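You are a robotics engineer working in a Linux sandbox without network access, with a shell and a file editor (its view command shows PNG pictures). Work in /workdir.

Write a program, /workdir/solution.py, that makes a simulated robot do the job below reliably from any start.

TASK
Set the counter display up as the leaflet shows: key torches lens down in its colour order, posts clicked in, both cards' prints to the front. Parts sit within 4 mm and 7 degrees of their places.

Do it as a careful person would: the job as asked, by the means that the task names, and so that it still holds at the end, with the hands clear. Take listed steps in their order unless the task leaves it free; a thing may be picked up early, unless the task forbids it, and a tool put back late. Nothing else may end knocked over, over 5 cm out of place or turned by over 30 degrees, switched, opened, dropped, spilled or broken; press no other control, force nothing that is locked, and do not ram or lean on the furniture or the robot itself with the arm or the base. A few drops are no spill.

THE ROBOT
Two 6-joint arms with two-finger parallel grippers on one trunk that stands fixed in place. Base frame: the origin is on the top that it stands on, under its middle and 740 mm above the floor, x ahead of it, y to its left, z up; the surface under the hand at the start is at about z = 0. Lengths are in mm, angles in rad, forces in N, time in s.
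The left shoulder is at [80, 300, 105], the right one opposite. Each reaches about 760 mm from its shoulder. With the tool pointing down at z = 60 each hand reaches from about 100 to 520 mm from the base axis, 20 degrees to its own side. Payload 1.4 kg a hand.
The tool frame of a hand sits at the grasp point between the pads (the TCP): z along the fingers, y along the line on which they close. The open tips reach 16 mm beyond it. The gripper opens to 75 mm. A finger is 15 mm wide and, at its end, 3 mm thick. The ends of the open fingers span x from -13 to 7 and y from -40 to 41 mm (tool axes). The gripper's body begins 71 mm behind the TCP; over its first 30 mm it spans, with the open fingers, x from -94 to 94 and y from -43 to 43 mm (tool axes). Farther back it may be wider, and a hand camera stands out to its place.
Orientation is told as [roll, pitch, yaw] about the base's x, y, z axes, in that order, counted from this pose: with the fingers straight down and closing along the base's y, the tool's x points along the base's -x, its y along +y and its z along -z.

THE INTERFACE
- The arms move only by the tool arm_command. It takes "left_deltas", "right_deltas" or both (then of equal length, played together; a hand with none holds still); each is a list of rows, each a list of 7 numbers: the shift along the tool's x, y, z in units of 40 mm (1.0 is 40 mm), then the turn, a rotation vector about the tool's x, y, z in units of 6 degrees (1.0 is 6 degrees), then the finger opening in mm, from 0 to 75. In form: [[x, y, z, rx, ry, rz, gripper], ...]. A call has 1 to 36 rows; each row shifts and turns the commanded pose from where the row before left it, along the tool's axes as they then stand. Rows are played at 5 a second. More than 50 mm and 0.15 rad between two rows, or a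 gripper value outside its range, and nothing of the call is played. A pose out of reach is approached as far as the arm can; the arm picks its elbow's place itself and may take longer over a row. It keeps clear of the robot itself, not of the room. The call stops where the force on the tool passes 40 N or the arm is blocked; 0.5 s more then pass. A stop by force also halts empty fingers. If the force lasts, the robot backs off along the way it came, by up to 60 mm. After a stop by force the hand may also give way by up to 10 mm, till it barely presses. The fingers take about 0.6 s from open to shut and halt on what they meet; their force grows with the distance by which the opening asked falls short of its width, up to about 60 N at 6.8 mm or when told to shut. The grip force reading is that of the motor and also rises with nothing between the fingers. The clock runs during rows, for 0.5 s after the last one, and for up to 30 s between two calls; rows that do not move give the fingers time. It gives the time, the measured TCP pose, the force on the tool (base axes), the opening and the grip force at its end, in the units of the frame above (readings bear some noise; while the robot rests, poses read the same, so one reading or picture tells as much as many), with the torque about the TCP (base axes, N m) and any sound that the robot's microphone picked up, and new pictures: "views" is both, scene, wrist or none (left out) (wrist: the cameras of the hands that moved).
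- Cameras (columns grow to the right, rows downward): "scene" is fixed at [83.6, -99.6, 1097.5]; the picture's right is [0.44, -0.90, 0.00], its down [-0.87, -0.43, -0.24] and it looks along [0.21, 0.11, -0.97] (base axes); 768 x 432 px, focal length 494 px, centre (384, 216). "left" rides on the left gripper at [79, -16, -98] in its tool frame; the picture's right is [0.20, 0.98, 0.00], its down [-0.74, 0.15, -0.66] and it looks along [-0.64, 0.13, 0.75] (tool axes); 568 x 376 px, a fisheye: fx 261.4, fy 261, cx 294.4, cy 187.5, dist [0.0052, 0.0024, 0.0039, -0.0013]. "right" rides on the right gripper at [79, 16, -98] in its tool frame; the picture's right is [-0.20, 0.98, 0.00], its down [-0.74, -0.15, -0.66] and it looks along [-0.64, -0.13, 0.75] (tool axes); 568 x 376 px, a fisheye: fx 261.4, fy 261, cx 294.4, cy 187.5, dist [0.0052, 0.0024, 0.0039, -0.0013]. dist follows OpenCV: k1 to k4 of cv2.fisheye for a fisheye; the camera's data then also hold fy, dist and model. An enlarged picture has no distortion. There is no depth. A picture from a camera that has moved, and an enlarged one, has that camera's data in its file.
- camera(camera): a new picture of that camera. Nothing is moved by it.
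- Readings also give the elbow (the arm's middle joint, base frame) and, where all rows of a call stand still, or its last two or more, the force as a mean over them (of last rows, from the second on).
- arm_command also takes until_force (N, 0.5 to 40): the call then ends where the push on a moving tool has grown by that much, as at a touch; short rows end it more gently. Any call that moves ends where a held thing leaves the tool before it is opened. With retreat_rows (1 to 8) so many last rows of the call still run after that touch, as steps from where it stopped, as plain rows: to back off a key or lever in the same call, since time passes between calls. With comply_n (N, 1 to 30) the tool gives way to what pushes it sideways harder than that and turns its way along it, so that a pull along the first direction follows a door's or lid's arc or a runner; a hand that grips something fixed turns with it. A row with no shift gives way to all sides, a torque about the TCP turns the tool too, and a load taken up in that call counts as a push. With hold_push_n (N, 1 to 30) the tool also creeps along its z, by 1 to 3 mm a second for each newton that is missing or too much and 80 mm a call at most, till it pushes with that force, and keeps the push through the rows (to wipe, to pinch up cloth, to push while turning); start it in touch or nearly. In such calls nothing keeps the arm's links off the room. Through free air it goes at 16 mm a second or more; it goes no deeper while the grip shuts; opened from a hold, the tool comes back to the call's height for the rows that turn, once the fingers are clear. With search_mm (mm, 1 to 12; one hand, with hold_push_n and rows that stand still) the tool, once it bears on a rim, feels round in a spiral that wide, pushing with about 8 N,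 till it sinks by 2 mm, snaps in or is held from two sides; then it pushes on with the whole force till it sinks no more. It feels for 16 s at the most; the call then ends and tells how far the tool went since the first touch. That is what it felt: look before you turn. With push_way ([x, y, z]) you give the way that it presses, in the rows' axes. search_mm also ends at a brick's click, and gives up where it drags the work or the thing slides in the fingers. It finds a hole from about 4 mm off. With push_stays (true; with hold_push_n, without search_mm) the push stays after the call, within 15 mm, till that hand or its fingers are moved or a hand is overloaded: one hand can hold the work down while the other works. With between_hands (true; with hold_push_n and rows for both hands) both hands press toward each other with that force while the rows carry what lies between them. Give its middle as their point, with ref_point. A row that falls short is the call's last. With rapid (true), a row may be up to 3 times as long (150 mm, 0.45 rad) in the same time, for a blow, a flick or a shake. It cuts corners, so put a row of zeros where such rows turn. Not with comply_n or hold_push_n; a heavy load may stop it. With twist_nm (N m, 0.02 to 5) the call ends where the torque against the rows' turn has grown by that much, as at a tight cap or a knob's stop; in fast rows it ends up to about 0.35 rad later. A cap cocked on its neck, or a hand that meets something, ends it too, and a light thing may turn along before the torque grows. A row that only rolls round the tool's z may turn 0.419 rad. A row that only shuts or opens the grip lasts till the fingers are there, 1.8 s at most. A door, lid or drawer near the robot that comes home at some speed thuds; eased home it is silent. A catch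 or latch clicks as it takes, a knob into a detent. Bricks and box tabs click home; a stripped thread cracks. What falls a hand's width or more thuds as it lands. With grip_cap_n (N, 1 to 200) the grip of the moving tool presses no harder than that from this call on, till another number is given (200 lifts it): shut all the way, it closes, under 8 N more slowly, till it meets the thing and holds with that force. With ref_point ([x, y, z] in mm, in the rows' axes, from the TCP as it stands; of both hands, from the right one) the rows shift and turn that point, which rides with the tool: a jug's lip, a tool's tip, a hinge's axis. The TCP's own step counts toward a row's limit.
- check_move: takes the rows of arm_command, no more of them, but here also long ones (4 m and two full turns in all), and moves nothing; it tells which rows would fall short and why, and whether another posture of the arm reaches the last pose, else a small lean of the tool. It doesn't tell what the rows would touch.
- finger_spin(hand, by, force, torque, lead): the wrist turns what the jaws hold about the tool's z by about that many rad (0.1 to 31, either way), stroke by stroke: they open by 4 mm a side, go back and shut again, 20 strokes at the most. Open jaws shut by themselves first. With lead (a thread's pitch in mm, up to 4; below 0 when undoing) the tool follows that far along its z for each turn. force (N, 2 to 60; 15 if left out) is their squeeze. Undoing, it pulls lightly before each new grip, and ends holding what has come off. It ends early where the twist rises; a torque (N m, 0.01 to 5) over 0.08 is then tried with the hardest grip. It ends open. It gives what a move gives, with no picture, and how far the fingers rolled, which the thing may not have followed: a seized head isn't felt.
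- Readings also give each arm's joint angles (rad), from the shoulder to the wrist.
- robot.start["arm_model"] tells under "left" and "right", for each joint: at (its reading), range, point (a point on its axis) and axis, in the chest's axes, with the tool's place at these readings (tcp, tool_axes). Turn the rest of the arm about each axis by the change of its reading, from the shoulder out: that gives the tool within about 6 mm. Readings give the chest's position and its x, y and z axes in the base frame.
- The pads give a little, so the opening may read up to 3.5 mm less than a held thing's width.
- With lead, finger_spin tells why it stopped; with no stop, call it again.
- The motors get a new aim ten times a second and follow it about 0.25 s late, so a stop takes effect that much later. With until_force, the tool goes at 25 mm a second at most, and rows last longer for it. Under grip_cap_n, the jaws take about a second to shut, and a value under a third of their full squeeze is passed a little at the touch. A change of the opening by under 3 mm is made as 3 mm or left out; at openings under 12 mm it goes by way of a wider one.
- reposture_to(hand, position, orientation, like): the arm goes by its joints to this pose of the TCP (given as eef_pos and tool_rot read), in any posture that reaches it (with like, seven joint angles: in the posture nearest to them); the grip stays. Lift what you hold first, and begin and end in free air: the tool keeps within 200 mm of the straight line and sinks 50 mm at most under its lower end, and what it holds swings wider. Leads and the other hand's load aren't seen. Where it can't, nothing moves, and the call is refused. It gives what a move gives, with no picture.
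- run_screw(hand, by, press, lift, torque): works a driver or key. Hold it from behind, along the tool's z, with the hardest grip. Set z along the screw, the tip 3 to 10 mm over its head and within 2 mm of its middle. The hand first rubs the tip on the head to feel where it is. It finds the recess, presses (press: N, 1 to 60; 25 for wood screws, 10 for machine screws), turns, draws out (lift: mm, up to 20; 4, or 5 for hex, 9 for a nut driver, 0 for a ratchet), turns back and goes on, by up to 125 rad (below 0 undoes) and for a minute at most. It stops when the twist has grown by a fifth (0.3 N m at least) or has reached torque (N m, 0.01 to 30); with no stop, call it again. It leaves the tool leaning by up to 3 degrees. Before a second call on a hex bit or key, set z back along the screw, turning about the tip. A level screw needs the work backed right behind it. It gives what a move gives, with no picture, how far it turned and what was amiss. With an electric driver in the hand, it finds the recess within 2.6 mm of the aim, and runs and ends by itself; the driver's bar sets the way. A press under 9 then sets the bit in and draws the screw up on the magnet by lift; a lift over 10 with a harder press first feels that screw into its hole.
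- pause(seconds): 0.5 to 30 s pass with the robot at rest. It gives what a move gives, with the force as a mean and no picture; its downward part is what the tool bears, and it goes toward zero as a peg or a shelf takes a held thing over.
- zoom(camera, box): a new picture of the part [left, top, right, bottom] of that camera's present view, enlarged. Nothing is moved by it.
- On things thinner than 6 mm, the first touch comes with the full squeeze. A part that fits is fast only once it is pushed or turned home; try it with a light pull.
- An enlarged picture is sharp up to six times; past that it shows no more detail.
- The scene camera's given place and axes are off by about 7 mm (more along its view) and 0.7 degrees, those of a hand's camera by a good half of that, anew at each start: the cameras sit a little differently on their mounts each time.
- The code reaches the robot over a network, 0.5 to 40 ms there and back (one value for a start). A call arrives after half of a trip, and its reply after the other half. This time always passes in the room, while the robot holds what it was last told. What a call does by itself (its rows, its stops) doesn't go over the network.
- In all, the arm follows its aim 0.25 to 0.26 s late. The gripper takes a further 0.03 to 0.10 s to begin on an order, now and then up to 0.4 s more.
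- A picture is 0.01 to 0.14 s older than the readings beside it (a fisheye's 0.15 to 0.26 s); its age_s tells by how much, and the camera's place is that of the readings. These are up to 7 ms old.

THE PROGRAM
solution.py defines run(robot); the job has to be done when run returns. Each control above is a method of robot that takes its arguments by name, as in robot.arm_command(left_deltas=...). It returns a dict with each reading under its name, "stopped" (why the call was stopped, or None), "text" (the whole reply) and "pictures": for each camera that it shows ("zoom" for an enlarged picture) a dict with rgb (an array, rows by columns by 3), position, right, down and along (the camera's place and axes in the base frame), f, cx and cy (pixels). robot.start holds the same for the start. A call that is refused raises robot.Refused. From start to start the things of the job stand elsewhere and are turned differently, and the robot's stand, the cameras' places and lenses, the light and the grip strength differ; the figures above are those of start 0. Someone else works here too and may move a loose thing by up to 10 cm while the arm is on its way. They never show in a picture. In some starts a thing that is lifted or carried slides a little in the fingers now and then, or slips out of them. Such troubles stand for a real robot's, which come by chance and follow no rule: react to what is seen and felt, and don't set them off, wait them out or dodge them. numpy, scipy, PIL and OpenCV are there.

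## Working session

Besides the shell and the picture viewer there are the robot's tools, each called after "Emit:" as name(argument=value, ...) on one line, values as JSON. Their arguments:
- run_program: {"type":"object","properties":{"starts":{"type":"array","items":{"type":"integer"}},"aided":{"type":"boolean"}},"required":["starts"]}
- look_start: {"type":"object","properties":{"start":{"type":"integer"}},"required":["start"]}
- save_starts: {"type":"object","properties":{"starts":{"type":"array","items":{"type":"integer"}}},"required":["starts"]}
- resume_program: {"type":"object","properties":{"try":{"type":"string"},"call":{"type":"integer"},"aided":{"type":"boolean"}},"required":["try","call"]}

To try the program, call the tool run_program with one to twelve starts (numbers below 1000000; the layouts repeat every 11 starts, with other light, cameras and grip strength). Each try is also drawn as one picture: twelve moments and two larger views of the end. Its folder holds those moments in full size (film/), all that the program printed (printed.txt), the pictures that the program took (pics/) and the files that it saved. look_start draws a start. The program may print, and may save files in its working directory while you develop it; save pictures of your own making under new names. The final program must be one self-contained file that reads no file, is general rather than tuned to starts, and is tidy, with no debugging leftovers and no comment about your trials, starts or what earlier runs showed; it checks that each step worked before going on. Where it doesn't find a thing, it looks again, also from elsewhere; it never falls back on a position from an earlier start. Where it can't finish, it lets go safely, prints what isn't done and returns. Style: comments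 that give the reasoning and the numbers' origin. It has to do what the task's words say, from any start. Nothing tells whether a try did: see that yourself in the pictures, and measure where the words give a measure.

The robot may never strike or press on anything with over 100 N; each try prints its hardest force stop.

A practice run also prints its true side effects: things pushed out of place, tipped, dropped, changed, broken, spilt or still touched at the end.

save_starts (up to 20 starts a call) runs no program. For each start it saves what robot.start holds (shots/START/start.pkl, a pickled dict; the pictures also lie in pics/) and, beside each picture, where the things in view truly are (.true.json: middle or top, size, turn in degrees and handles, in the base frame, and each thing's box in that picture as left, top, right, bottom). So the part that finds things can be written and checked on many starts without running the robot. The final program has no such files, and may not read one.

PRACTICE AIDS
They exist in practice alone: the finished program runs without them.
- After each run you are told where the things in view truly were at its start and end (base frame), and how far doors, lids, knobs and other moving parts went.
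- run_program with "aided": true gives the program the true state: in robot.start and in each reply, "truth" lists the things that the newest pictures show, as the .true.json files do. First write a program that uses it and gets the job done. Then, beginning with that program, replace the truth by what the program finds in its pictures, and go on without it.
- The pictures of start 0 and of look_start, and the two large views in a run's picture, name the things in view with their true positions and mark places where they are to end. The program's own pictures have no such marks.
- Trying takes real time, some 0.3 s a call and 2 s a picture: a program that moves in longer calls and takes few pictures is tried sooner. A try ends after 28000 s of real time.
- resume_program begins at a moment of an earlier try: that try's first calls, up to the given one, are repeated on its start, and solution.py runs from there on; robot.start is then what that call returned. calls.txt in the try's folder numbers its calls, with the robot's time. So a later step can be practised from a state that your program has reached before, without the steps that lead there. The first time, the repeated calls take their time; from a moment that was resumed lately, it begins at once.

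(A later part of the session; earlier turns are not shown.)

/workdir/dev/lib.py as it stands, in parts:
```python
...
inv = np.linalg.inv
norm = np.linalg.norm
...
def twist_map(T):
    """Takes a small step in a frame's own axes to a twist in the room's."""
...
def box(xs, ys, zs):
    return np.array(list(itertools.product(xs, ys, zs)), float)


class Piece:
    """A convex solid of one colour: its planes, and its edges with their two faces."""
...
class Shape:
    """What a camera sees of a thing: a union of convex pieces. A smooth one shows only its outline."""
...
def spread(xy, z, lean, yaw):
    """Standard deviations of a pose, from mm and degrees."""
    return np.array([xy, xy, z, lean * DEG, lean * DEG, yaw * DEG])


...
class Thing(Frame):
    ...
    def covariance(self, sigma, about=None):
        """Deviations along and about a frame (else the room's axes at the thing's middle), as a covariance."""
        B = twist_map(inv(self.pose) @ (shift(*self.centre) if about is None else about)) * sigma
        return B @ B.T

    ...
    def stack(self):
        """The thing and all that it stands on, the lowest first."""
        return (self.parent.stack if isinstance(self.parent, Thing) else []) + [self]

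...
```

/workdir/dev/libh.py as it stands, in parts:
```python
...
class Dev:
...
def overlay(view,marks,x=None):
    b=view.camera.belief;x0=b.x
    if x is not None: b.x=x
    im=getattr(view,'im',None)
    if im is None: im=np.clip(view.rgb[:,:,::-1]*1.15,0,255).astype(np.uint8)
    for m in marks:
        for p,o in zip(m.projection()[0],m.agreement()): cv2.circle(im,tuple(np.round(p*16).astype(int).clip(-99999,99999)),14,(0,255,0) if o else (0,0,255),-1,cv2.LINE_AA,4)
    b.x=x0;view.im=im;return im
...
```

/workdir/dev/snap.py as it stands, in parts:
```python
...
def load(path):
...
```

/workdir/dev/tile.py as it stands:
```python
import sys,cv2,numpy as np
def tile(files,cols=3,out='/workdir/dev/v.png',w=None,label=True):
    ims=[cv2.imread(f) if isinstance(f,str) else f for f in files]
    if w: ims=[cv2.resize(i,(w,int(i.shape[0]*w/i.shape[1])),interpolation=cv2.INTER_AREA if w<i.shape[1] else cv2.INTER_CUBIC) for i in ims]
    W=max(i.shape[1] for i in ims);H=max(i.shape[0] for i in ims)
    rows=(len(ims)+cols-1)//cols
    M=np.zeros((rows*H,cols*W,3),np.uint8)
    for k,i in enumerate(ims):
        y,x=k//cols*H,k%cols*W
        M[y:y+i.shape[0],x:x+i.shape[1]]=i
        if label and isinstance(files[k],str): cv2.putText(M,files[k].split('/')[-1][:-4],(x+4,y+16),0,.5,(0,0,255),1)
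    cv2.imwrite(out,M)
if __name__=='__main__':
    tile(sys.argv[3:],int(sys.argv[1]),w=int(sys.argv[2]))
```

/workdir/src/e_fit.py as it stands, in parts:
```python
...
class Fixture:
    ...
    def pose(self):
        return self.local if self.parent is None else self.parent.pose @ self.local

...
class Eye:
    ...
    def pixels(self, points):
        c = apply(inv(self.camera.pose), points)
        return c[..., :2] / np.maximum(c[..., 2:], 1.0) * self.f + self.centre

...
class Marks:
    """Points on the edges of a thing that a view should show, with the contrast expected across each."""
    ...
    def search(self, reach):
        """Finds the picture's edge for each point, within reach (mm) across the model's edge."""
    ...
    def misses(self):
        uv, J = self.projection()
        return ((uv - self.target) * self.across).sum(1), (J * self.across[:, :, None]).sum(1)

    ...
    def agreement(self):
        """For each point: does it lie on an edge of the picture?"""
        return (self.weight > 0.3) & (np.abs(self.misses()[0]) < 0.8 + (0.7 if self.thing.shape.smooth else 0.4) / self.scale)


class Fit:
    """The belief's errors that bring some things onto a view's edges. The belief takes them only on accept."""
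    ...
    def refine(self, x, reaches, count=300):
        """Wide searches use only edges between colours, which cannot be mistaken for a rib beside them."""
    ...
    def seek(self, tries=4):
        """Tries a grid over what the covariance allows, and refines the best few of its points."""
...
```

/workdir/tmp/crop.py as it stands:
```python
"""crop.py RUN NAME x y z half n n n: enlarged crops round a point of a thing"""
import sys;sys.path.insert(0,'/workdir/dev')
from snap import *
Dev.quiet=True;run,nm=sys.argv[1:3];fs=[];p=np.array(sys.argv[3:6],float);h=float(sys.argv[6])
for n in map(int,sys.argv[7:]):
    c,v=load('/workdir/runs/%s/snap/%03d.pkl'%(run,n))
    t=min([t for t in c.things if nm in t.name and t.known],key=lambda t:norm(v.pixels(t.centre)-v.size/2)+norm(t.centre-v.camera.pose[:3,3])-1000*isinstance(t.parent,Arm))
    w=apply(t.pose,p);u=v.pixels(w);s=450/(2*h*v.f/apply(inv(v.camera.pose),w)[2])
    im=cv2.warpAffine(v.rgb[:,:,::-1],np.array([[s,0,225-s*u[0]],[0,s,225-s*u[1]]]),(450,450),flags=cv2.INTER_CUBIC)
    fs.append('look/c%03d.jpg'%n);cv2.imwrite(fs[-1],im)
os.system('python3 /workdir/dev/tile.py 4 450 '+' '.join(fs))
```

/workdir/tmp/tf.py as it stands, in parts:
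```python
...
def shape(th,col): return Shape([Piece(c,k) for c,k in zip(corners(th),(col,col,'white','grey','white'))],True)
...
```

View /workdir/dev/v.png

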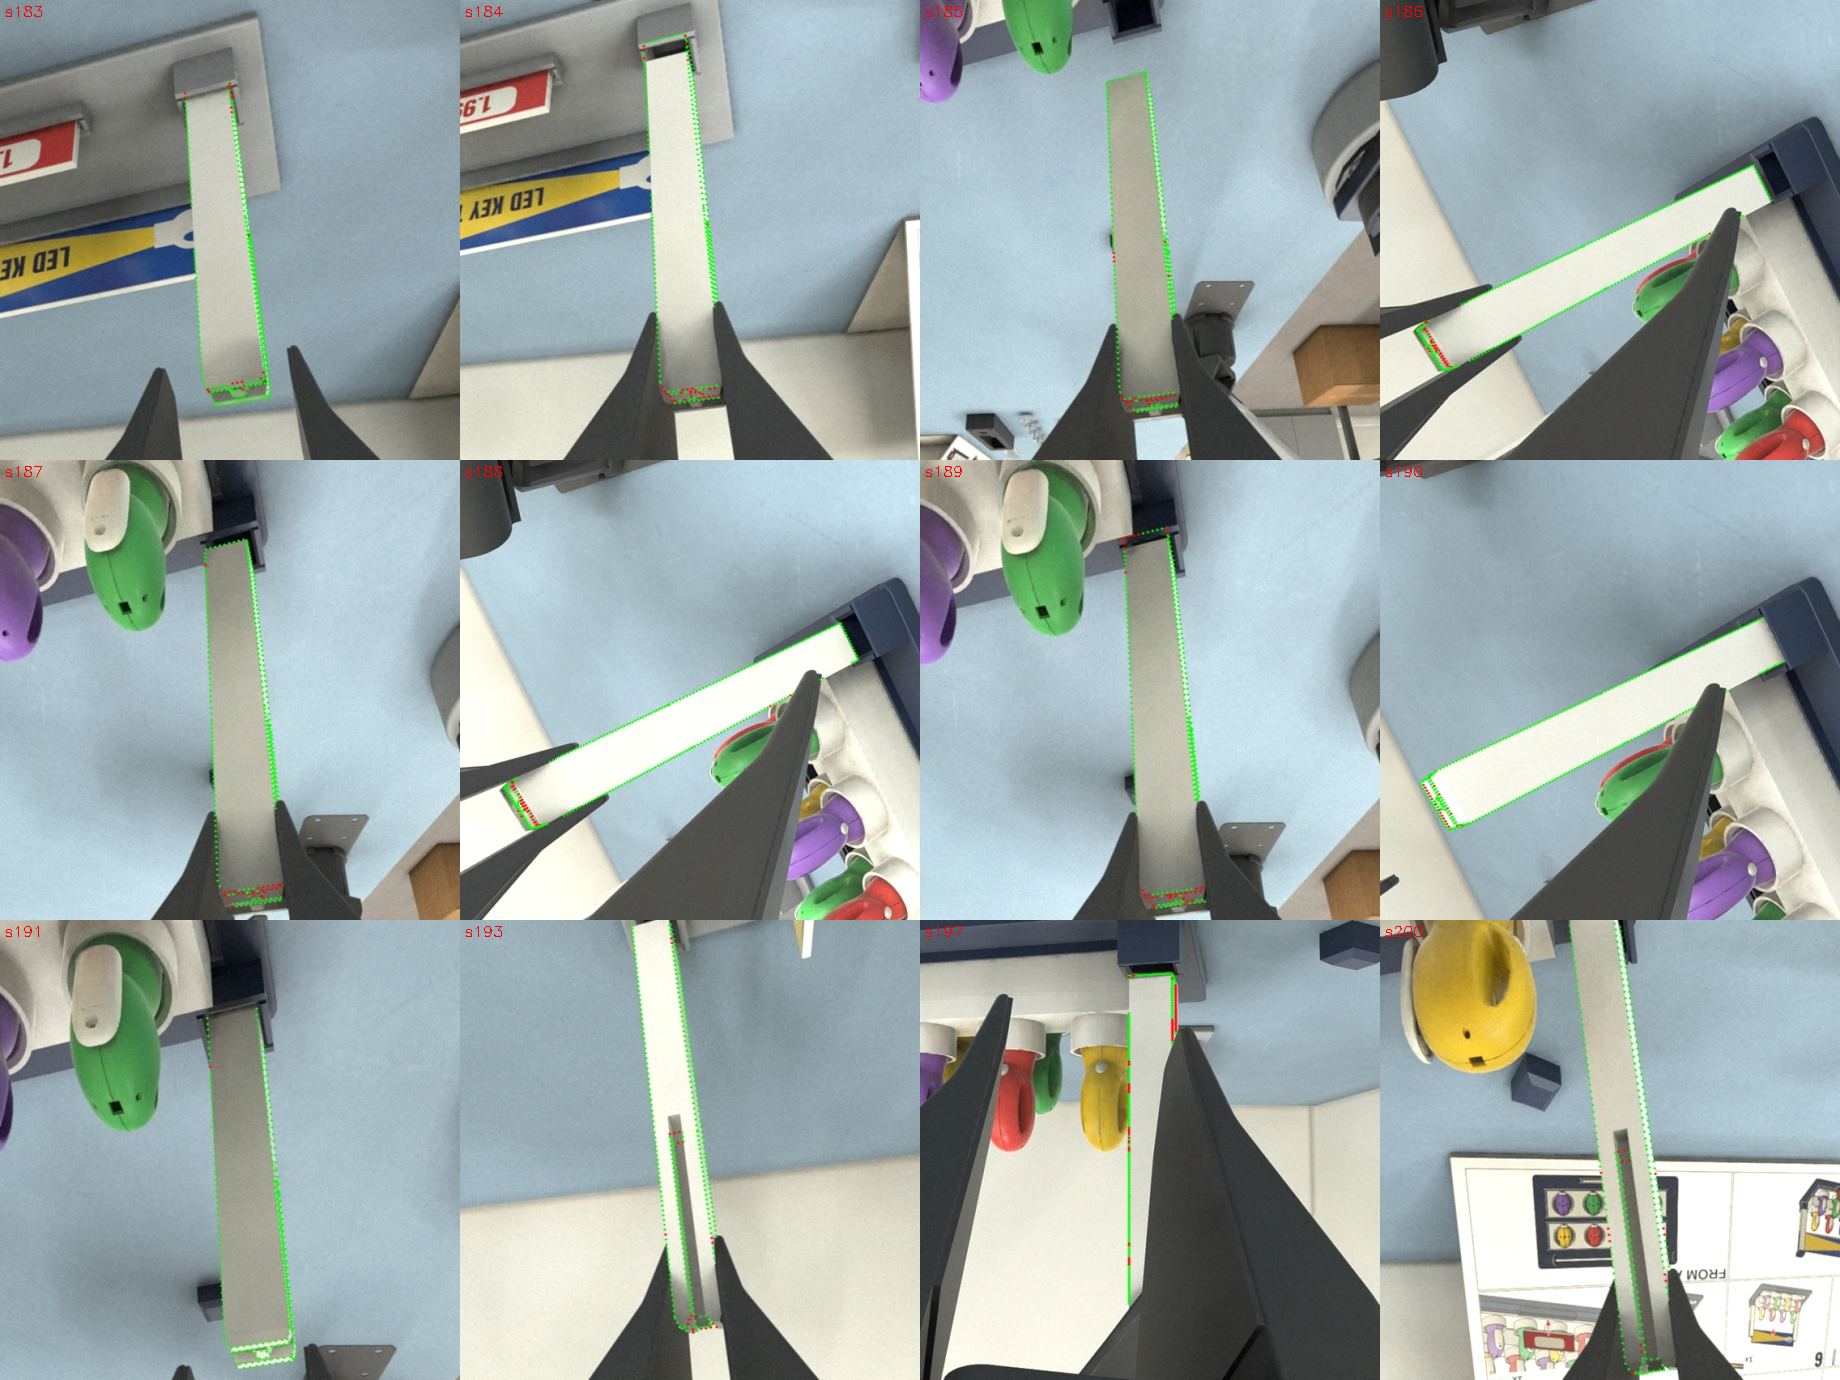

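```bash
cd /workdir/tmp && cat > sf.py <<'E'
"""general shape fitter: fit(params {name:(value,sigma)}, build(p)->[(corners,colour)], name, [(run,n)...])"""
import sys;sys.path.insert(0,'/workdir/dev')
from snap import *
Dev.quiet=True
def fit(params,build,nm,views,its=7,smooth=False,wide=3):
    names=list(params);th0=np.array([params[k][0] for k in names],float);sig=np.array([params[k][1] for k in names],float)
    corners=lambda th:[np.array(c,float) for c,_ in build(dict(zip(names,th)))]
    V=[]
    for run,n in views:
        c,v=load('/workdir/runs/%s/snap/%03d.pkl'%(run,n));v.n=n
        t=min([t for t in c.things if nm in t.name and t.known],key=lambda t:norm(v.pixels(t.centre)-v.size/2)+norm(t.centre-v.camera.pose[:3,3])-1000*isinstance(t.parent,Arm))
        V.append((c,v,t))
    th=th0.copy()
    for it in range(its):
        S=Shape([Piece(np.array(c,float),k) for c,k in build(dict(zip(names,th)))],smooth);H=np.diag(1/sig**2);g=(th-th0)/sig**2
        C0=np.vstack(corners(th));dC=np.stack([(np.vstack(corners(th+1e-3*e))-C0)/1e-3 for e in np.eye(len(th))],-1)
        ms=[]
        for c,v,t in V:
            t.shape=S
            P=np.zeros_like(c.belief.P);P[t.part,t.part]=t.covariance(spread(3,3,3,3)) if it==0 else t.covariance(spread(1,1,2,2))
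            f=Fit(v,[t],P)
            if it==0: f.seek()
            else: f.refine(f.start,(1.5,1.0))
            c.belief.x=f.x;m=Marks(v,t,count=900);m.search(wide if it<3 else 1.2 if it<5 else .7);miss,J=m.misses();ms.append(m.agreement().mean())
            E=t.shape.edges;a,b=C0[E[:,0]],C0[E[:,1]];u=(((m.points[:,None]-a)*(b-a)).sum(2)/((b-a)**2).sum(1)).clip(0,1)
            k=norm(a+u[...,None]*(b-a)-m.points[:,None],axis=2).argmin(1);u=u[np.arange(len(k)),k][:,None,None]
            Js=np.einsum('pi,pik->pk',J[:,:3]@t.pose[:3,:3],dC[E[k,0]]*(1-u)+dC[E[k,1]]*u)
            w=m.weight/(1+(miss*m.scale/(1 if it<3 else .4))**2)**2*min(1,100/len(m))/(.25+(.25/m.scale)**2)
            Jp=J@twist_map(t.pose);Hp=Jp.T@(Jp*w[:,None])+np.diag(1/spread(3,3,3,3)**2);B=Js.T@(Jp*w[:,None])
            H+=Js.T@(Js*w[:,None])-B@inv(Hp)@B.T;g+=Js.T@(w*miss)-B@inv(Hp)@(Jp.T@(w*miss))
            if it==its-1: v.im=None;cv2.imwrite('look/t%03d.jpg'%v.n,overlay(v,[m]))
        th=th-inv(H)@g;print(it,np.mean(ms).round(3),np.min(ms).round(2),flush=True)
    print(' '.join('%s=%.2f(%.2f)'%x for x in zip(names,th,np.sqrt(np.diag(inv(H))))));print(np.round(ms,2))
    return V
E
OMP_NUM_THREADS=1 python3 crop.py 017_start0 post 0 0 90 22 192 193 194 196 198 200 202 204; cp ../dev/v.png ../dev/v1.png;  OMP_NUM_THREADS=1 python3 crop.py 017_start0 post 0 0 152 14 182 183 190 191 192 203 204 186; python3 ../dev/tile.py 1 1800 ../dev/v1.png ../dev/v.png
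```

```text
(no output)
```

View /workdir/dev/v.png

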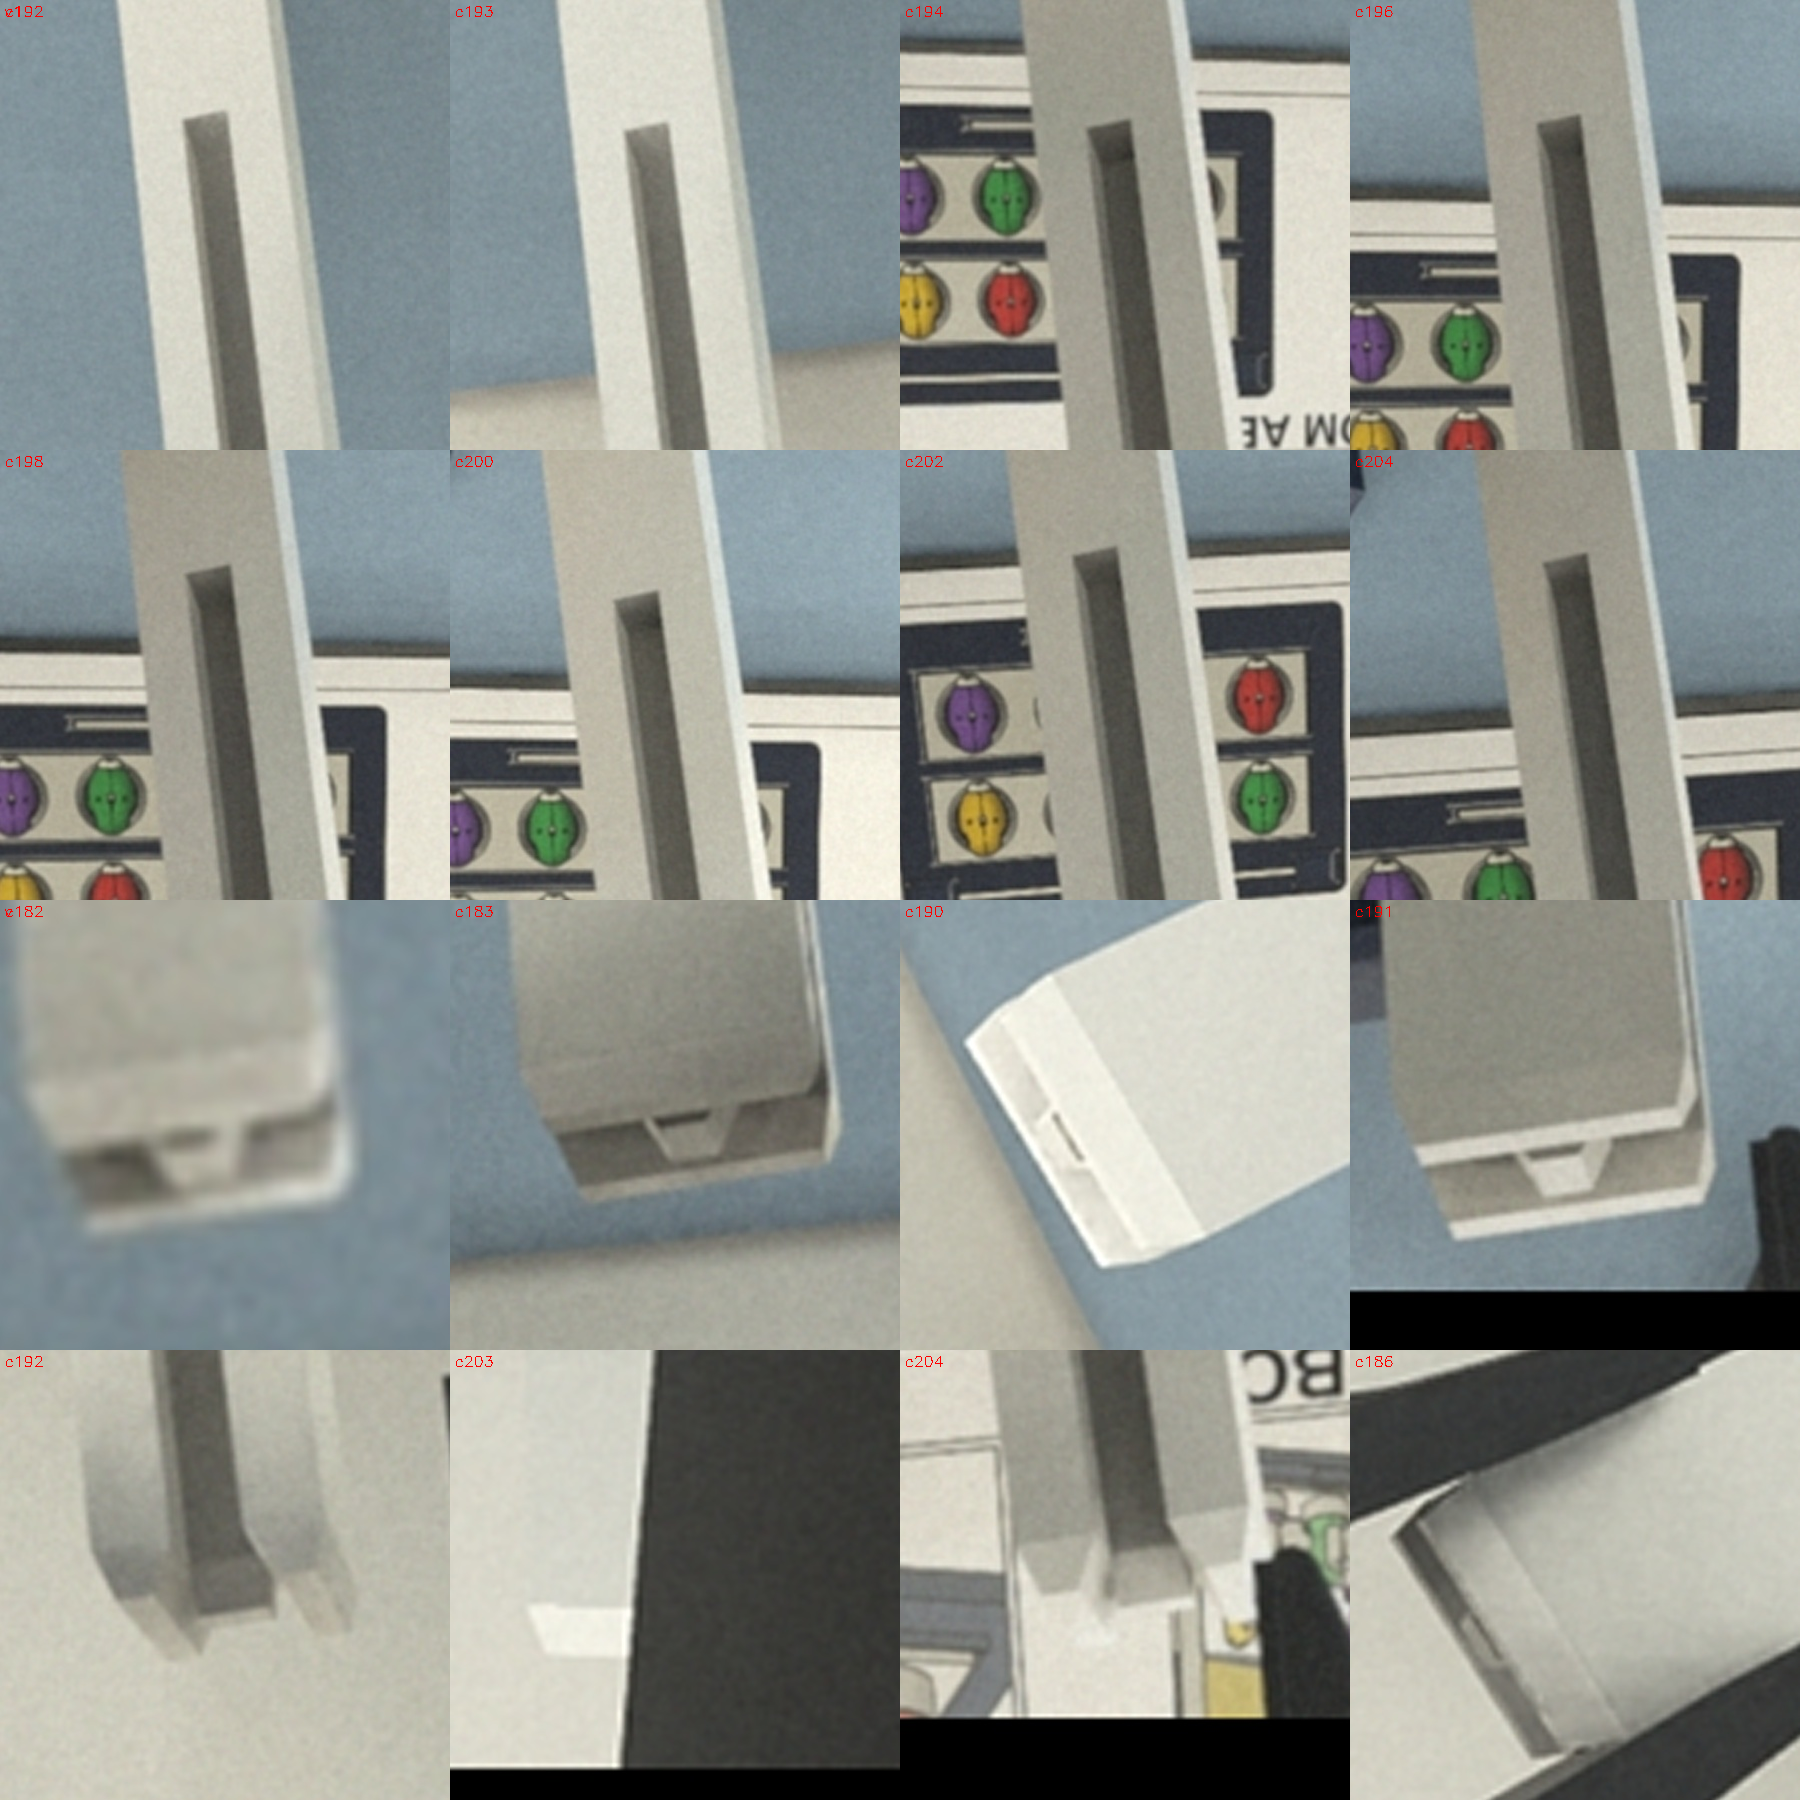

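```bash
cd /workdir/tmp && cat > pf.py <<'E'
from sf import *
P=dict(g=(80,4),hw=(2.1,.5),ch=(4,1),cx=(1.4,.7),cy=(1.4,.7),li=(1.6,.7),wx=(3.1,1),wt=(1.5,1),wh=(3.2,1),lh=(3.2,1),hx=(9,.1),hy=(7,.1))
def build(p):
    top=155
    lips=[[(x*hx,s*y,z) for x in (1,-1) for hx,y,z in ((p['hx'],p['hw'],p['g']),(p['hx'],p['hy'],p['g']),(p['hx'],p['hy'],top-p['ch']),(p['hx']-p['cx']*(p['ch']-p['lh'])/p['ch'],p['hw'],top-p['lh']),(p['hx'],p['hw'],top-p['ch']),(p['hx']-p['cx'],p['hy']-p['cy'],top),(p['hx']-p['cx'],p['hw']+p['li'],top))] for s in (1,-1)]
    web=[(x*hx,s*p['hw'],z) for x in (1,-1) for s in (1,-1) for hx,z in ((p['wx'],p['g']),(p['wx'],top-p['wh']),(p['wt'],top))]
    return [(c,'white') for c in [box((-p['hx'],p['hx']),(-p['hy'],p['hy']),(0,p['g'])),web]+lips]
fit(P,build,'post',[('017_start0',n) for n in (183,185,186,187,188,190,191,192,194,196,198,200,202,204,195,201)],wide=2)
os.system('python3 /workdir/dev/tile.py 4 460 '+' '.join('look/t%03d.jpg'%n for n in (183,185,186,187,190,191,192,194,198,200,204,195)))
E
OMP_NUM_THREADS=1 python3 pf.py
```

```text
0 0.849 0.7
1 0.866 0.7
2 0.863 0.69
3 0.892 0.8
4 0.893 0.81
5 0.907 0.81
6 0.907 0.81
g=80.13(0.41) hw=2.13(0.03) ch=3.14(0.16) cx=0.71(0.11) cy=1.11(0.12) li=1.64(0.10) wx=3.20(0.22) wt=1.63(0.14) wh=2.97(0.15) lh=3.26(0.36) hx=9.09(0.04) hy=7.05(0.04)
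[0.96 0.92 0.91 0.89 0.91 1.   0.99 0.91 0.89 0.83 0.84 0.92 0.94 0.85 0.93 0.81]
```

View /workdir/dev/v.png

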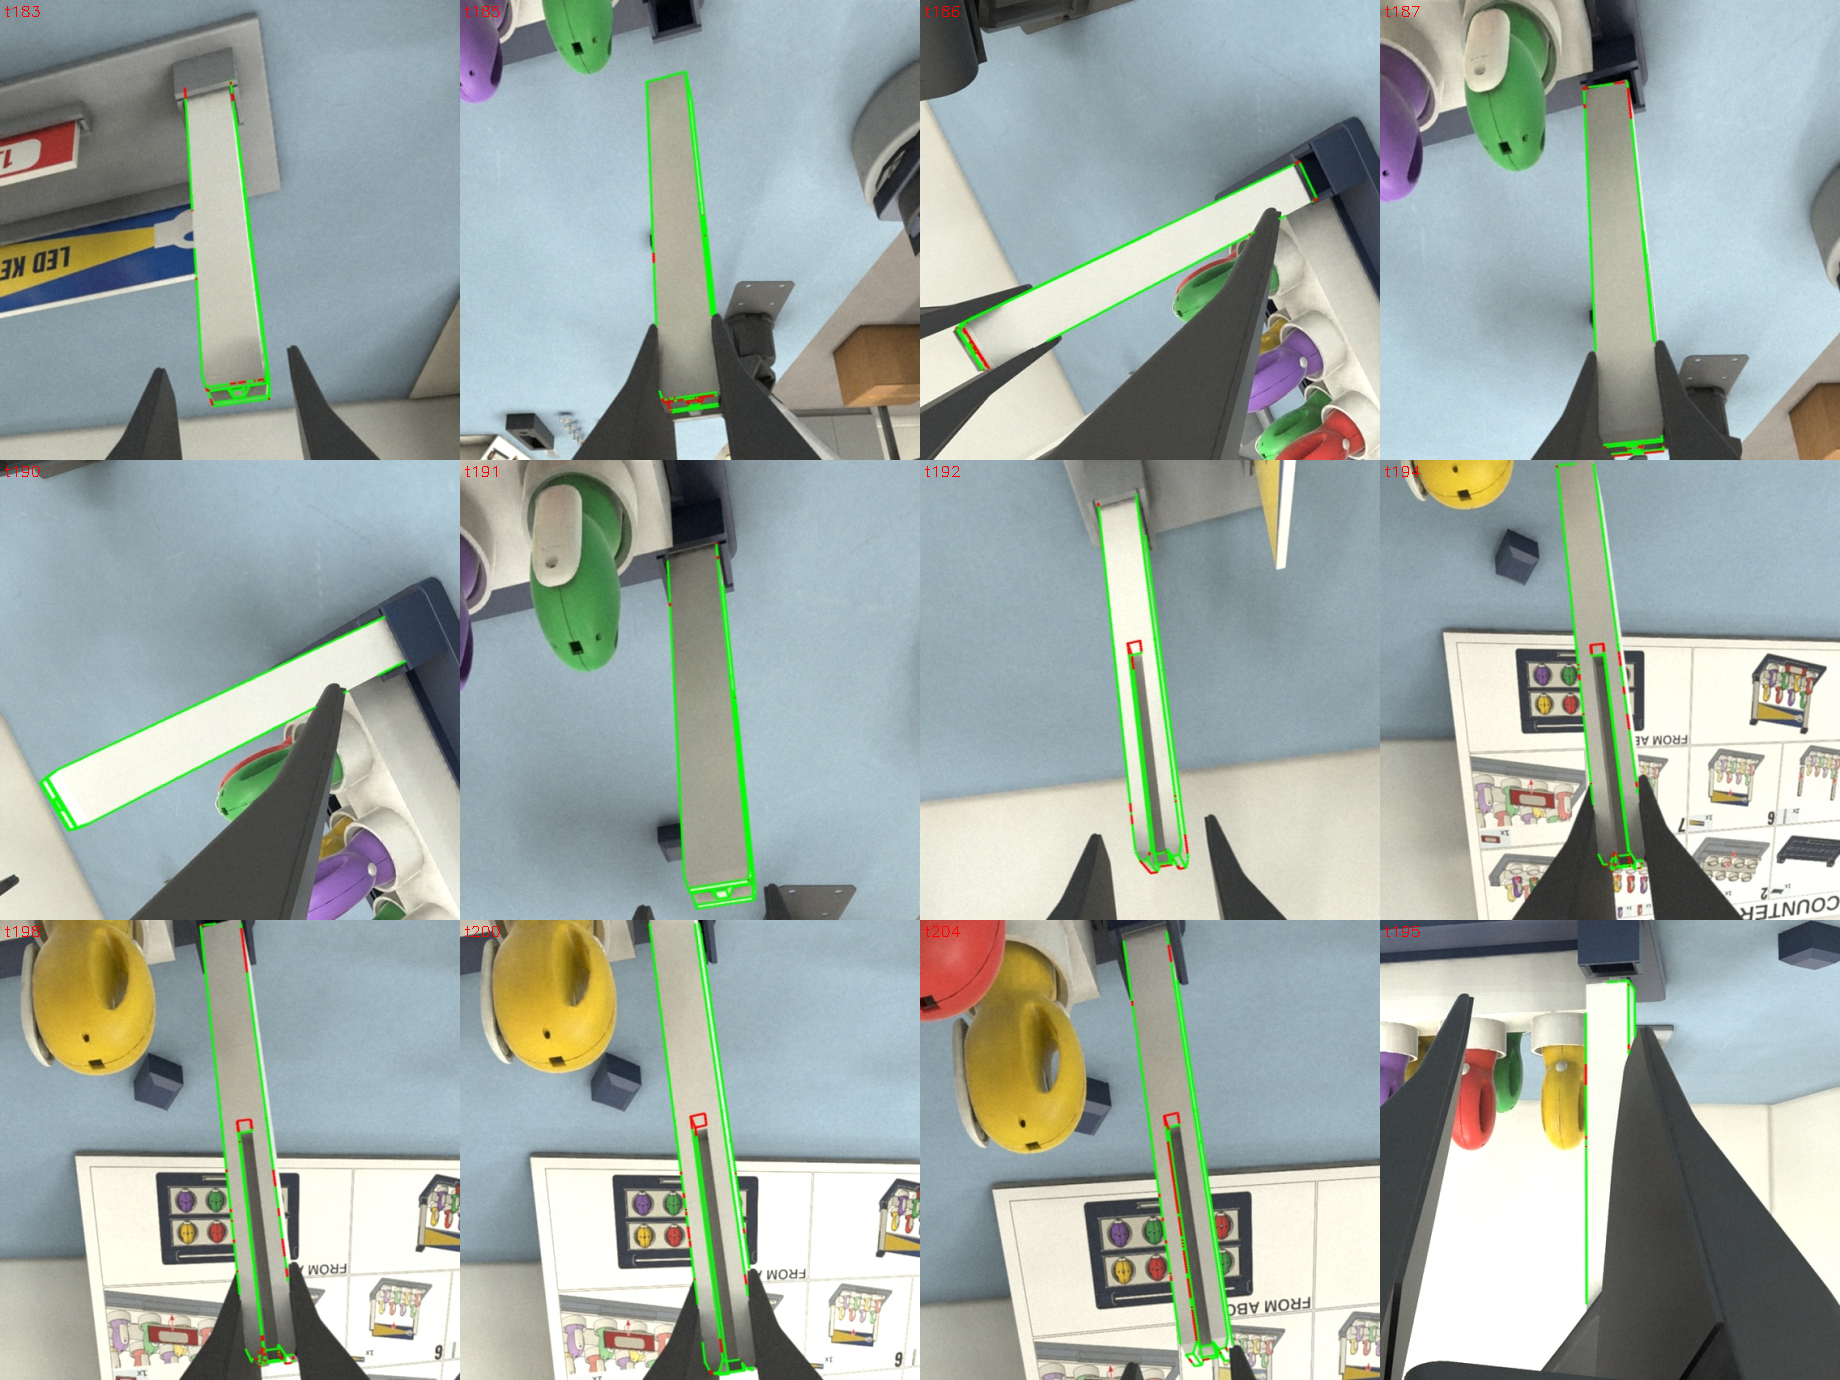

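```bash
cd /workdir/tmp && sed -i 's/g=(80,4)/g=(85.5,4)/' pf.py && OMP_NUM_THREADS=1 python3 pf.py
```

```text
0 0.859 0.74
1 0.877 0.74
2 0.877 0.74
3 0.906 0.83
4 0.905 0.82
5 0.919 0.86
6 0.917 0.85
g=84.63(0.39) hw=2.14(0.03) ch=3.13(0.16) cx=0.73(0.11) cy=1.07(0.12) li=1.64(0.09) wx=3.17(0.21) wt=1.61(0.14) wh=2.96(0.14) lh=3.21(0.37) hx=9.08(0.04) hy=7.05(0.04)
[0.95 0.92 0.92 0.89 0.87 1.   0.99 0.93 0.9  0.86 0.87 0.95 0.97 0.87 0.93 0.85]
```

```bash
cd /workdir && cat src/c_arm.py; ls dev tmp runs | head -150 | tr '\n' ' '; sed -n 412,464p runs/017_start0/log.txt | cut -c1-200
```

```text
# ----------------------------------------------------------------------------
# The arm and the hand as a model
# ----------------------------------------------------------------------------
# From robot.start["arm_model"]: each joint's offset from the one before, its axis and its zero.
JOINTS = [((0, 0, 0), 2, 0), ((20, 0, 105), 1, 0), ((0, 0, 264), 1, -np.pi / 2),
          ((245, 0, 60), 1, -np.pi / 2), ((0, 0, -74), 0, 0), ((0, 0, 0), 2, 0)]
POINTING_DOWN = np.diag([-1.0, 1, -1, 1])
FLANGE = shift(-44, 0, -166.3) @ POINTING_DOWN
# The joints' ranges, narrowed where the arm would swing behind the robot, fold up or stretch out straight.
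LOWEST = np.array([-1.9, -1.2, 0.65, -1.535, -1.535, -2.059])
HIGHEST = np.array([1.9, 2.059, 2.95, 1.535, 1.535, 2.059])

# A finger, measured in the hand cameras' pictures. At each z of the tool: its back and front x, and its inner
# and outer face, counted from half the opening.
FINGER = np.array([[15.7, -4.8, 6.6, 0.0, 2.5], [-11.5, -27.5, 7.0, 0.4, 7.0], [-35.0, -47.6, 7.2, 1.8, 16.2],
                   [-52.2, -72.6, 7.0, 3.6, 24.6], [-60.7, -82.0, 7.0, 3.7, 24.7]])
TIP = FINGER[0, 0]
FINGER_BACK = np.array([-0.34, 0, -0.94])  # along the wedge's middle
PALM = ((-94, 5), (-45, 45), (-100, -62))
HAND_ENDS = np.array([(x, s * y, z, r) for s in (1, -1) for x, y, z, r in (
    (0, 38, TIP, 0), (85, 8, -105, 29), (-94, 45, -62, 0), (5, 45, -62, 0), (-76, 27, -83, 20))])
# Balls (x, y, z, radius) round the links, in the frames of joints 2 to 4; sizes from the scene pictures.
LINK_BALLS = {1: [(0, 0, z, 45) for z in (60, 110, 160, 210)] + [(0, 0, 264, 55)],
              2: [(45, 0, 45, 50)] + [(x, 0, 60, 40) for x in (100, 150, 200)],
              3: [(0, 0, 0, 48), (40, 0, -35, 38), (45, 0, -74, 38), (0, 0, -74, 38)]}


def joint_frames(q):
    """The frames of the six joints and of the tool over the arm's foot, for an array of postures."""
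    frames, T = [], np.eye(4)
    for i, (offset, axis, zero) in enumerate(JOINTS):
        T = T @ shift(*offset) @ spin(axis, q[..., i] + zero)
        frames.append(T)
    return frames + [T @ FLANGE]


def joint_angles(T):
    """The postures, elbow up, that put the tool at the poses T over the arm's foot; NaN out of reach."""
    wrist = T @ inv(FLANGE)
    x, y, z = np.moveaxis(wrist[..., :3, 3], -1, 0)
    q1 = np.arctan2(y, x)
    M = spin(2, -q1) @ wrist
    pitch = np.arctan2(M[..., 0, 2], M[..., 2, 2])
    r, h = np.hypot(x, y) + 74 * np.sin(pitch) - 20, z + 74 * np.cos(pitch) - 105
    upper, fore, d = 264, np.hypot(245, 60), np.hypot(r, h)
    with np.errstate(invalid="ignore"):
        q2 = np.arctan2(r, h) - np.arccos((upper ** 2 + d ** 2 - fore ** 2) / (2 * upper * d))
        q3 = np.pi - np.arccos((upper ** 2 + fore ** 2 - d ** 2) / (2 * upper * fore)) + np.arctan2(60, 245)
    return np.stack([q1, q2, q3, pitch - q2 - q3 + np.pi, np.arcsin(np.clip(-M[..., 1, 2], -1, 1)),
                     np.arctan2(M[..., 1, 0], M[..., 1, 1])], -1)


def leeway(q):
    """How far each posture is from a joint's end or from folding the hand into the arm (rad); negative beyond."""
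    postures = np.reshape(q, (-1, 6))
    spare = np.nan_to_num(np.minimum(postures - LOWEST, HIGHEST - postures).min(1), nan=-1.0)
    near = spare > -0.05
    frames = joint_frames(postures[near])
    # By check_move, the robot keeps its hand this far from the axes of its first link and of its upper arm.
    for T, length, radius in ((frames[0], 100, 82), (frames[1], 264, 54)):
        p = apply(inv(T) @ frames[6], HAND_ENDS[:, :3])
        p[..., 2] -= p[..., 2].clip(0, length)
        spare[near] = np.minimum(spare[near], (norm(p, axis=2) - HAND_ENDS[:, 3] - radius).min(1) / 200)
    return spare.reshape(np.shape(q)[:-1])


def finger_points(levels, pitch):
    """Points on both faces of the finger that lies toward +y, with the jaws shut."""
    points = []
    for z in levels:
        back, front, inner, outer = (np.interp(-z, -FINGER[:, 0], FINGER[:, k]) for k in range(1, 5))
        points.append(box(np.linspace(back, front, 2 + int((front - back) / pitch)), (inner, outer), [z]))
    return np.vstack(points)


class Arm(Frame):
    """The true pose of a hand's tool, as it follows from the joints' readings and the belief."""

    FINE = finger_points((TIP, 12, 8, 3, -3, -11.5, -20, -28, -35, -44, -52.2, -60.7), 8)
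    COARSE = finger_points((TIP, 2, -11.5, -35, -52.2), 30)
    # Found by watching one part from many postures: the gears' play, and how the joints yield per metre of
    # level lever to the hand's weight. Whatever else the model lacks also goes into the play.
    PLAY = np.array([0.1, 0.05, 0.06, 0.15, 0.2, 0.4]) * DEG
    SAG = np.array([0, 0.011, 0.014, 0.075, 0.11, 0])

    def __init__(self, belief, side, foot):
        super().__init__(belief, foot, spread(8, 3, 0.8, 0.3))
        self.side = side
        self.zeros = belief.add(np.array([1, 1, 1, 3, 3, 3]) * DEG)
        self.sag = belief.add(0.6 * self.SAG + 1e-4)
        self.play = belief.add(self.PLAY)
        self.q, self.levers, self.opening = np.zeros(6), np.zeros(6), 75.0
        self.camera = self.held = None
        self.cached = (None, None)

    def read(self, reading):
        """Takes the tool's pose as the motors tell it."""
        q = joint_angles(inv(self.home) @ reading)
        travel = np.abs(q - self.q).max()
        self.belief.fade(self.play, np.exp(-travel / 0.4 - min(travel / 0.05, 1) * 0.15), np.diag(self.PLAY ** 2))
        self.q, self.levers = q, self.levers_at(q)

    @staticmethod
    def levers_at(q):
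        frames = joint_frames(q)
        weight = apply(frames[6], (-44, 0, -100))
        return np.stack([np.cross(T[..., :3, joint[1]], T[..., :3, 3] - weight)[..., 2]
                         for T, joint in zip(frames, JOINTS)], -1) / 1000

    def errors(self, levers):
        x = self.belief.x
        return x[self.zeros] + x[self.play] + (self.SAG + x[self.sag]) * levers

    def frames_at(self, q):
        foot = self.local
        return [foot @ T for T in joint_frames(q + self.errors(self.levers_at(q)))]

    def frames(self):
        q = self.q + self.errors(self.levers)
        key = q.tobytes() + self.belief.x[self.part].tobytes()
        if key != self.cached[0]:
            self.cached = (key, self.local @ np.array(joint_frames(q)))
        return self.cached[1]

    @property
    def pose(self):
        return self.frames()[6]

    def twists(self):
        A = np.zeros((6, len(self.belief.x)))
        A[:, self.part] = twist_map(self.local)
        joints = np.array([twist_map(T)[:, 3 + joint[1]] for T, joint in zip(self.frames(), JOINTS)]).T
        A[:, self.zeros] = A[:, self.play] = joints
        A[:, self.sag] = joints * self.levers
        return A

    def posture(self, poses):
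        """The readings at which the tool truly has these poses."""
        q = joint_angles(inv(self.local) @ poses)
        return q - self.errors(self.levers_at(q))

    def reading(self, q):
        return self.home @ joint_frames(q)[6]

    def hand_balls(self, opening, fine=False, load=()):
        """Centres (in the tool's frame, for each opening) and radii of balls round the hand and its load."""
        finger, eye = self.FINE if fine else self.COARSE, apply(self.camera.local, (0, 0, -10))
        balls = [(*p, 0) for p in np.vstack([finger, finger * [1, -1, 1]])]
        balls += [(*p, 3) for p in box((-94, -60, -28, 5), (-45, 0, 45), [-62])]
        balls += [(*p, 23) for p in box((-76, -44, -13), (-27, 0, 27), [-83])] + [(-44, 0, -125, 39), (*eye, 24)]
        balls += [(*(eye * t + np.array([-15, 0, -120]) * (1 - t)), 16) for t in (0.25, 0.5, 0.75)]
        balls = np.array(balls + [(*p, 0) for p in load], float)
        sides = np.r_[np.repeat([0.5, -0.5], len(finger)), np.zeros(len(balls) - 2 * len(finger))]
        return balls[:, :3] + np.multiply.outer(opening, sides)[..., None] * Y, balls[:, 3]

    def hand_clearance(self, tools, obstacles, opening, fine=False):
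        centres, radii = self.hand_balls(opening, fine)
        return obstacles.clearance(apply(tools, centres), radii)

    def clearance(self, q, obstacles, opening, fine=False, load=()):
        """The least gap to the obstacles for each posture; load holds points of a held thing."""
        frames = self.frames_at(q)
        centres, radii = self.hand_balls(opening, fine, load)
        links = np.concatenate([apply(frames[k], np.array(balls)[:, :3]) for k, balls in LINK_BALLS.items()], 1)
        return np.minimum(obstacles.clearance(apply(frames[6], centres), radii),
                          obstacles.clearance(links, np.array([ball[3] for balls in LINK_BALLS.values() for ball in balls])))

    def hand_blocks(self, opening):
        """The hand as an obstacle, in the tool's frame. A finger's wedge is a stack of thin blocks."""
        blocks = [block(*PALM), block((-78, -10), (-34, 34), (-166, -100), 34)]
        levels = (TIP, 9, 2, -5, -12, -20, -28, -36, -48, -62)
        for end, root in zip(levels, levels[1:]):
            points = finger_points((end, root), 100) + [0, opening / 2, 0]
            xs, ys, zs = np.array([points.min(0), points.max(0)]).T
            blocks += [block(xs, side * ys, zs) for side in (1, -1)]
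        eye = self.camera.local
        return blocks + placed(eye, [block((-14, 14), (-14, 14), (-26, 3))]) + [
            block((-15, eye[0, 3]), sorted((eye[1, 3] * 1.5, -eye[1, 3] / 2)), (-128, -102))]

    def blocks(self, q=None, opening=None):
        """The whole arm as an obstacle."""
        frames = self.frames() if q is None else self.frames_at(q)
        blocks = placed(frames[6], self.hand_blocks(self.opening if opening is None else opening))
        for k, balls in LINK_BALLS.items():
            blocks += placed(frames[k], [block((x - r, x + r), (y - r, y + r), (z - 0.8 * r, z + 0.8 * r), r)
                                         for x, y, z, r in balls])
        return blocks
dev: __pycache__ build.py ed.py err0.pkl ex.py fake.py h1.py hooks.py id1.py id2.py id3.py id4.py id5.py id6.py id7.py id8.py k0.py kin.py lib.py libh.py m0.png m1.png mk.py montage.py par.py r2.py rect.py snap.py tile.py torch-17.pkl torch.pkl torch17.pkl v-17.png v.jpg v.png v1.png v17.png world.py x_all.py x_self.py x_survey.py  runs: 002_start1 003_start3 004_start0 005_start0 006_start0 007_start0 008_start0 009_start0 009_start2 010_start1 010_start10 010_start3 010_start9 011_start0 012_start0 012_start9 013_start0 014_start0 015_start0 016_start0 017_start0  tmp: a.txt b.txt col.py crop.py d1.py d2.py det.py e1.py e2.py e3.py e4.py e5.py e6.py e7.py ev.py ev0.txt ev9.txt fe.py leaf.py leaf2.py lf.py log.txt look p1.py p2.py p3.py p4.py p5.py pf.py rect.py self.py sf.py show.py snap tf.py [181 c531 492s] PLAN post right take cost 0.1 at (397 -267 6 | 0 0 -82) (0 -5 144 | 180 24 -90)
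[181 c531 492s] > take right post
[181 c531 492s] > grip right post
[182 c533 497s]   fit right rack++++ match 0.80 surprise 2 n 1525 moved 3.2/0.7
[182 c534 498s]     glide right (382 -269 173 | 180 24 -172) miss [ 0.2  0.6 -0.2] 0.2 F [3.1, -0.1, 2.3] open 34.3
[183 c535 499s]   fit right rack+ match 0.85 surprise 1 n 584 moved 0.8/0.3
[183 c535 499s]   fit right post match 0.93 surprise 1 n 321 moved 1.6/1.4
[183 c536 500s]     glide right (391 -267 149 | -179 25 -172) miss [ 0.2 -0.4  2.5] 0.1 F [0.5, -0.9, 1.9] open 34.3
[183 c537 501s]     glide right (391 -267 149 | -179 25 -172) miss [-0.4 -0.5 -0.7] 0.2 F [1.8, -0.6, 1.4] open 34.3
[183 c539 505s]     glide right (391 -268 183 | -180 25 -172) miss [-1.5 -0.6 -2.5] 0.6 F [-1.2, -0.1, -2.0] open 17.4
[184 c540 506s]   fit right post match 0.77 surprise 1 n 284 moved 7.5/3.5
[184 c540 506s] STATE 540
[184 c540 506s] PLAN post right set in cost 0.0 at (390 -267 36 | -2 0 -82) 
[184 c540 506s] > set_in right
[184 c540 506s] > park left
[185 c543 519s]   fit right post match 0.84 surprise 1 n 272 moved 7.7/3.1
[185 c544 520s]     glide right (188 -77 185 | -180 24 -74) miss [-0.3  0.1  2. ] 0.1 F [0.7, 0.5, 1.1] open 17.4
[185 c544 520s] > second_eye right
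[185 c545 524s] > lower right
[185 c546 525s]     glide right (188 -77 181 | -180 24 -74) miss [ 0.2  0.8 -0.2] 0.2 F [1.3, -0.2, 1.8] open 17.4
[185 c547 526s]     glide right (188 -77 181 | -180 24 -74) miss [-0.6  0.1 -0.2] 0.2 F [-0.1, -0.6, -1.8] open 17.4
[186 c548 527s]   fit left base match 0.90 surprise 0 n 214 moved 1.2/0.4
[186 c548 528s]   fit left post match 0.73 surprise 4 n 302 moved 7.2/3.1
[186 c548 528s]   fit left post match 0.79 surprise 1 n 346 moved 2.9/2.2
[187 c549 530s]   fit right base match 0.92 surprise 0 n 330 moved 2.7/0.6
[187 c549 530s]   fit right post match 0.77 surprise 0 n 295 moved 0.6/0.9
[187 c550 531s]     glide right (187 -75 178 | -180 24 -73) miss [ 1.3 -0.1  0.5] 0.3 F [0.9, -1.6, 0.6] open 17.4
[187 c551 532s]     glide right (187 -75 178 | -180 24 -73) miss [-0.5  0.3 -0.4] 0.3 F [2.9, 2.6, 2.7] open 17.4
[187 c552 533s]     glide right (187 -75 178 | -180 24 -73) miss [ 0.9 -0.6 -0.7] 0.4 F [0.8, -0.1, -1.0] open 17.4
[187 c553 534s]     glide right (187 -75 178 | -180 24 -73) miss [ 0.5 -0.3 -0.5] 0.3 F [1.9, 2.3, 1.2] open 17.4
[188 c554 535s]   fit left base match 0.86 surprise 0 n 208 moved 0.1/0.2
[188 c554 535s]   fit left post match 0.81 surprise 1 n 304 moved 8.1/3.8
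[189 c555 537s]   fit right base match 0.94 surprise 0 n 301 moved 0.5/0.1
[189 c555 537s]   fit right post match 0.72 surprise 1 n 287 moved 4.8/1.7
[189 c555 537s]   fit right post match 0.65 surprise 0 n 286 moved 5.0/1.3
[189 c556 539s]     glide right (188 -77 177 | -179 26 -73) miss [0.  0.6 0.1] 0.2 F [-0.5, 1.3, 0.6] open 17.4
[189 c557 540s]     glide right (188 -77 177 | -179 26 -73) miss [-0.7 -0.8 -0.6] 0.2 F [-0.9, -0.6, -1.7] open 17.4
[189 c558 541s]     glide right (188 -77 177 | -179 26 -73) miss [-0.2 -0.7 -0.9] 0.5 F [-2.2, -2.6, -3.4] open 17.4
[189 c559 542s]     glide right (188 -77 177 | -179 26 -73) miss [ 0.1  0.6 -0.8] 0.3 F [0.5, 0.4, 0.0] open 17.4
[189 c560 543s]     glide right (188 -77 177 | -179 26 -73) miss [-0.1  0.2 -0.5] 0.3 F [0.1, 0.4, -0.8] open 17.4
[189 c561 545s]     glide right (188 -77 169 | -179 26 -73) miss [ 0.1 -0.1  1.2] 0.3 F [0.5, 0.9, 0.8] open 17.4
[189 c562 547s]     glide right (188 -77 153 | -179 26 -73) miss [-0.6 -0.8  1. ] 0.2 F [0.4, 0.4, 1.1] open 17.4
[189 c562 547s] < lower True
[189 c562 547s] > press_home right
[189 c562 547s] > let_go right
[189 c563 549s]     glide right (187 -78 154 | -179 26 -73) miss [-0.1 -0.5 -0.2] 0.1 F [0.3, 0.2, 0.7] open 17.4
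[189 c565 552s]     glide right (193 -99 199 | -179 26 -73) miss [-0.1  1.7  0.7] 0.5 F [2.6, 1.0, 1.0] open 26.4
[190 c566 553s]   fit left base match 0.89 surprise 0 n 204 moved 0.4/0.2
[190 c566 553s]   fit left post match 0.83 surprise 1 n 318 moved 1.5/0.4
[191 c567 554s]   fit right base match 0.96 surprise 0 n 301 moved 0.6/0.2
[191 c567 554s]   fit right post match 0.97 surprise 1 n 269 moved 0.5/0.4
[191 c567 554s] STATE 567
[191 c567 554s] DONE post miss 1.4 0.4 vs truth [-215.5  193.4    4.6] yaw 99.5 tilt 0
```

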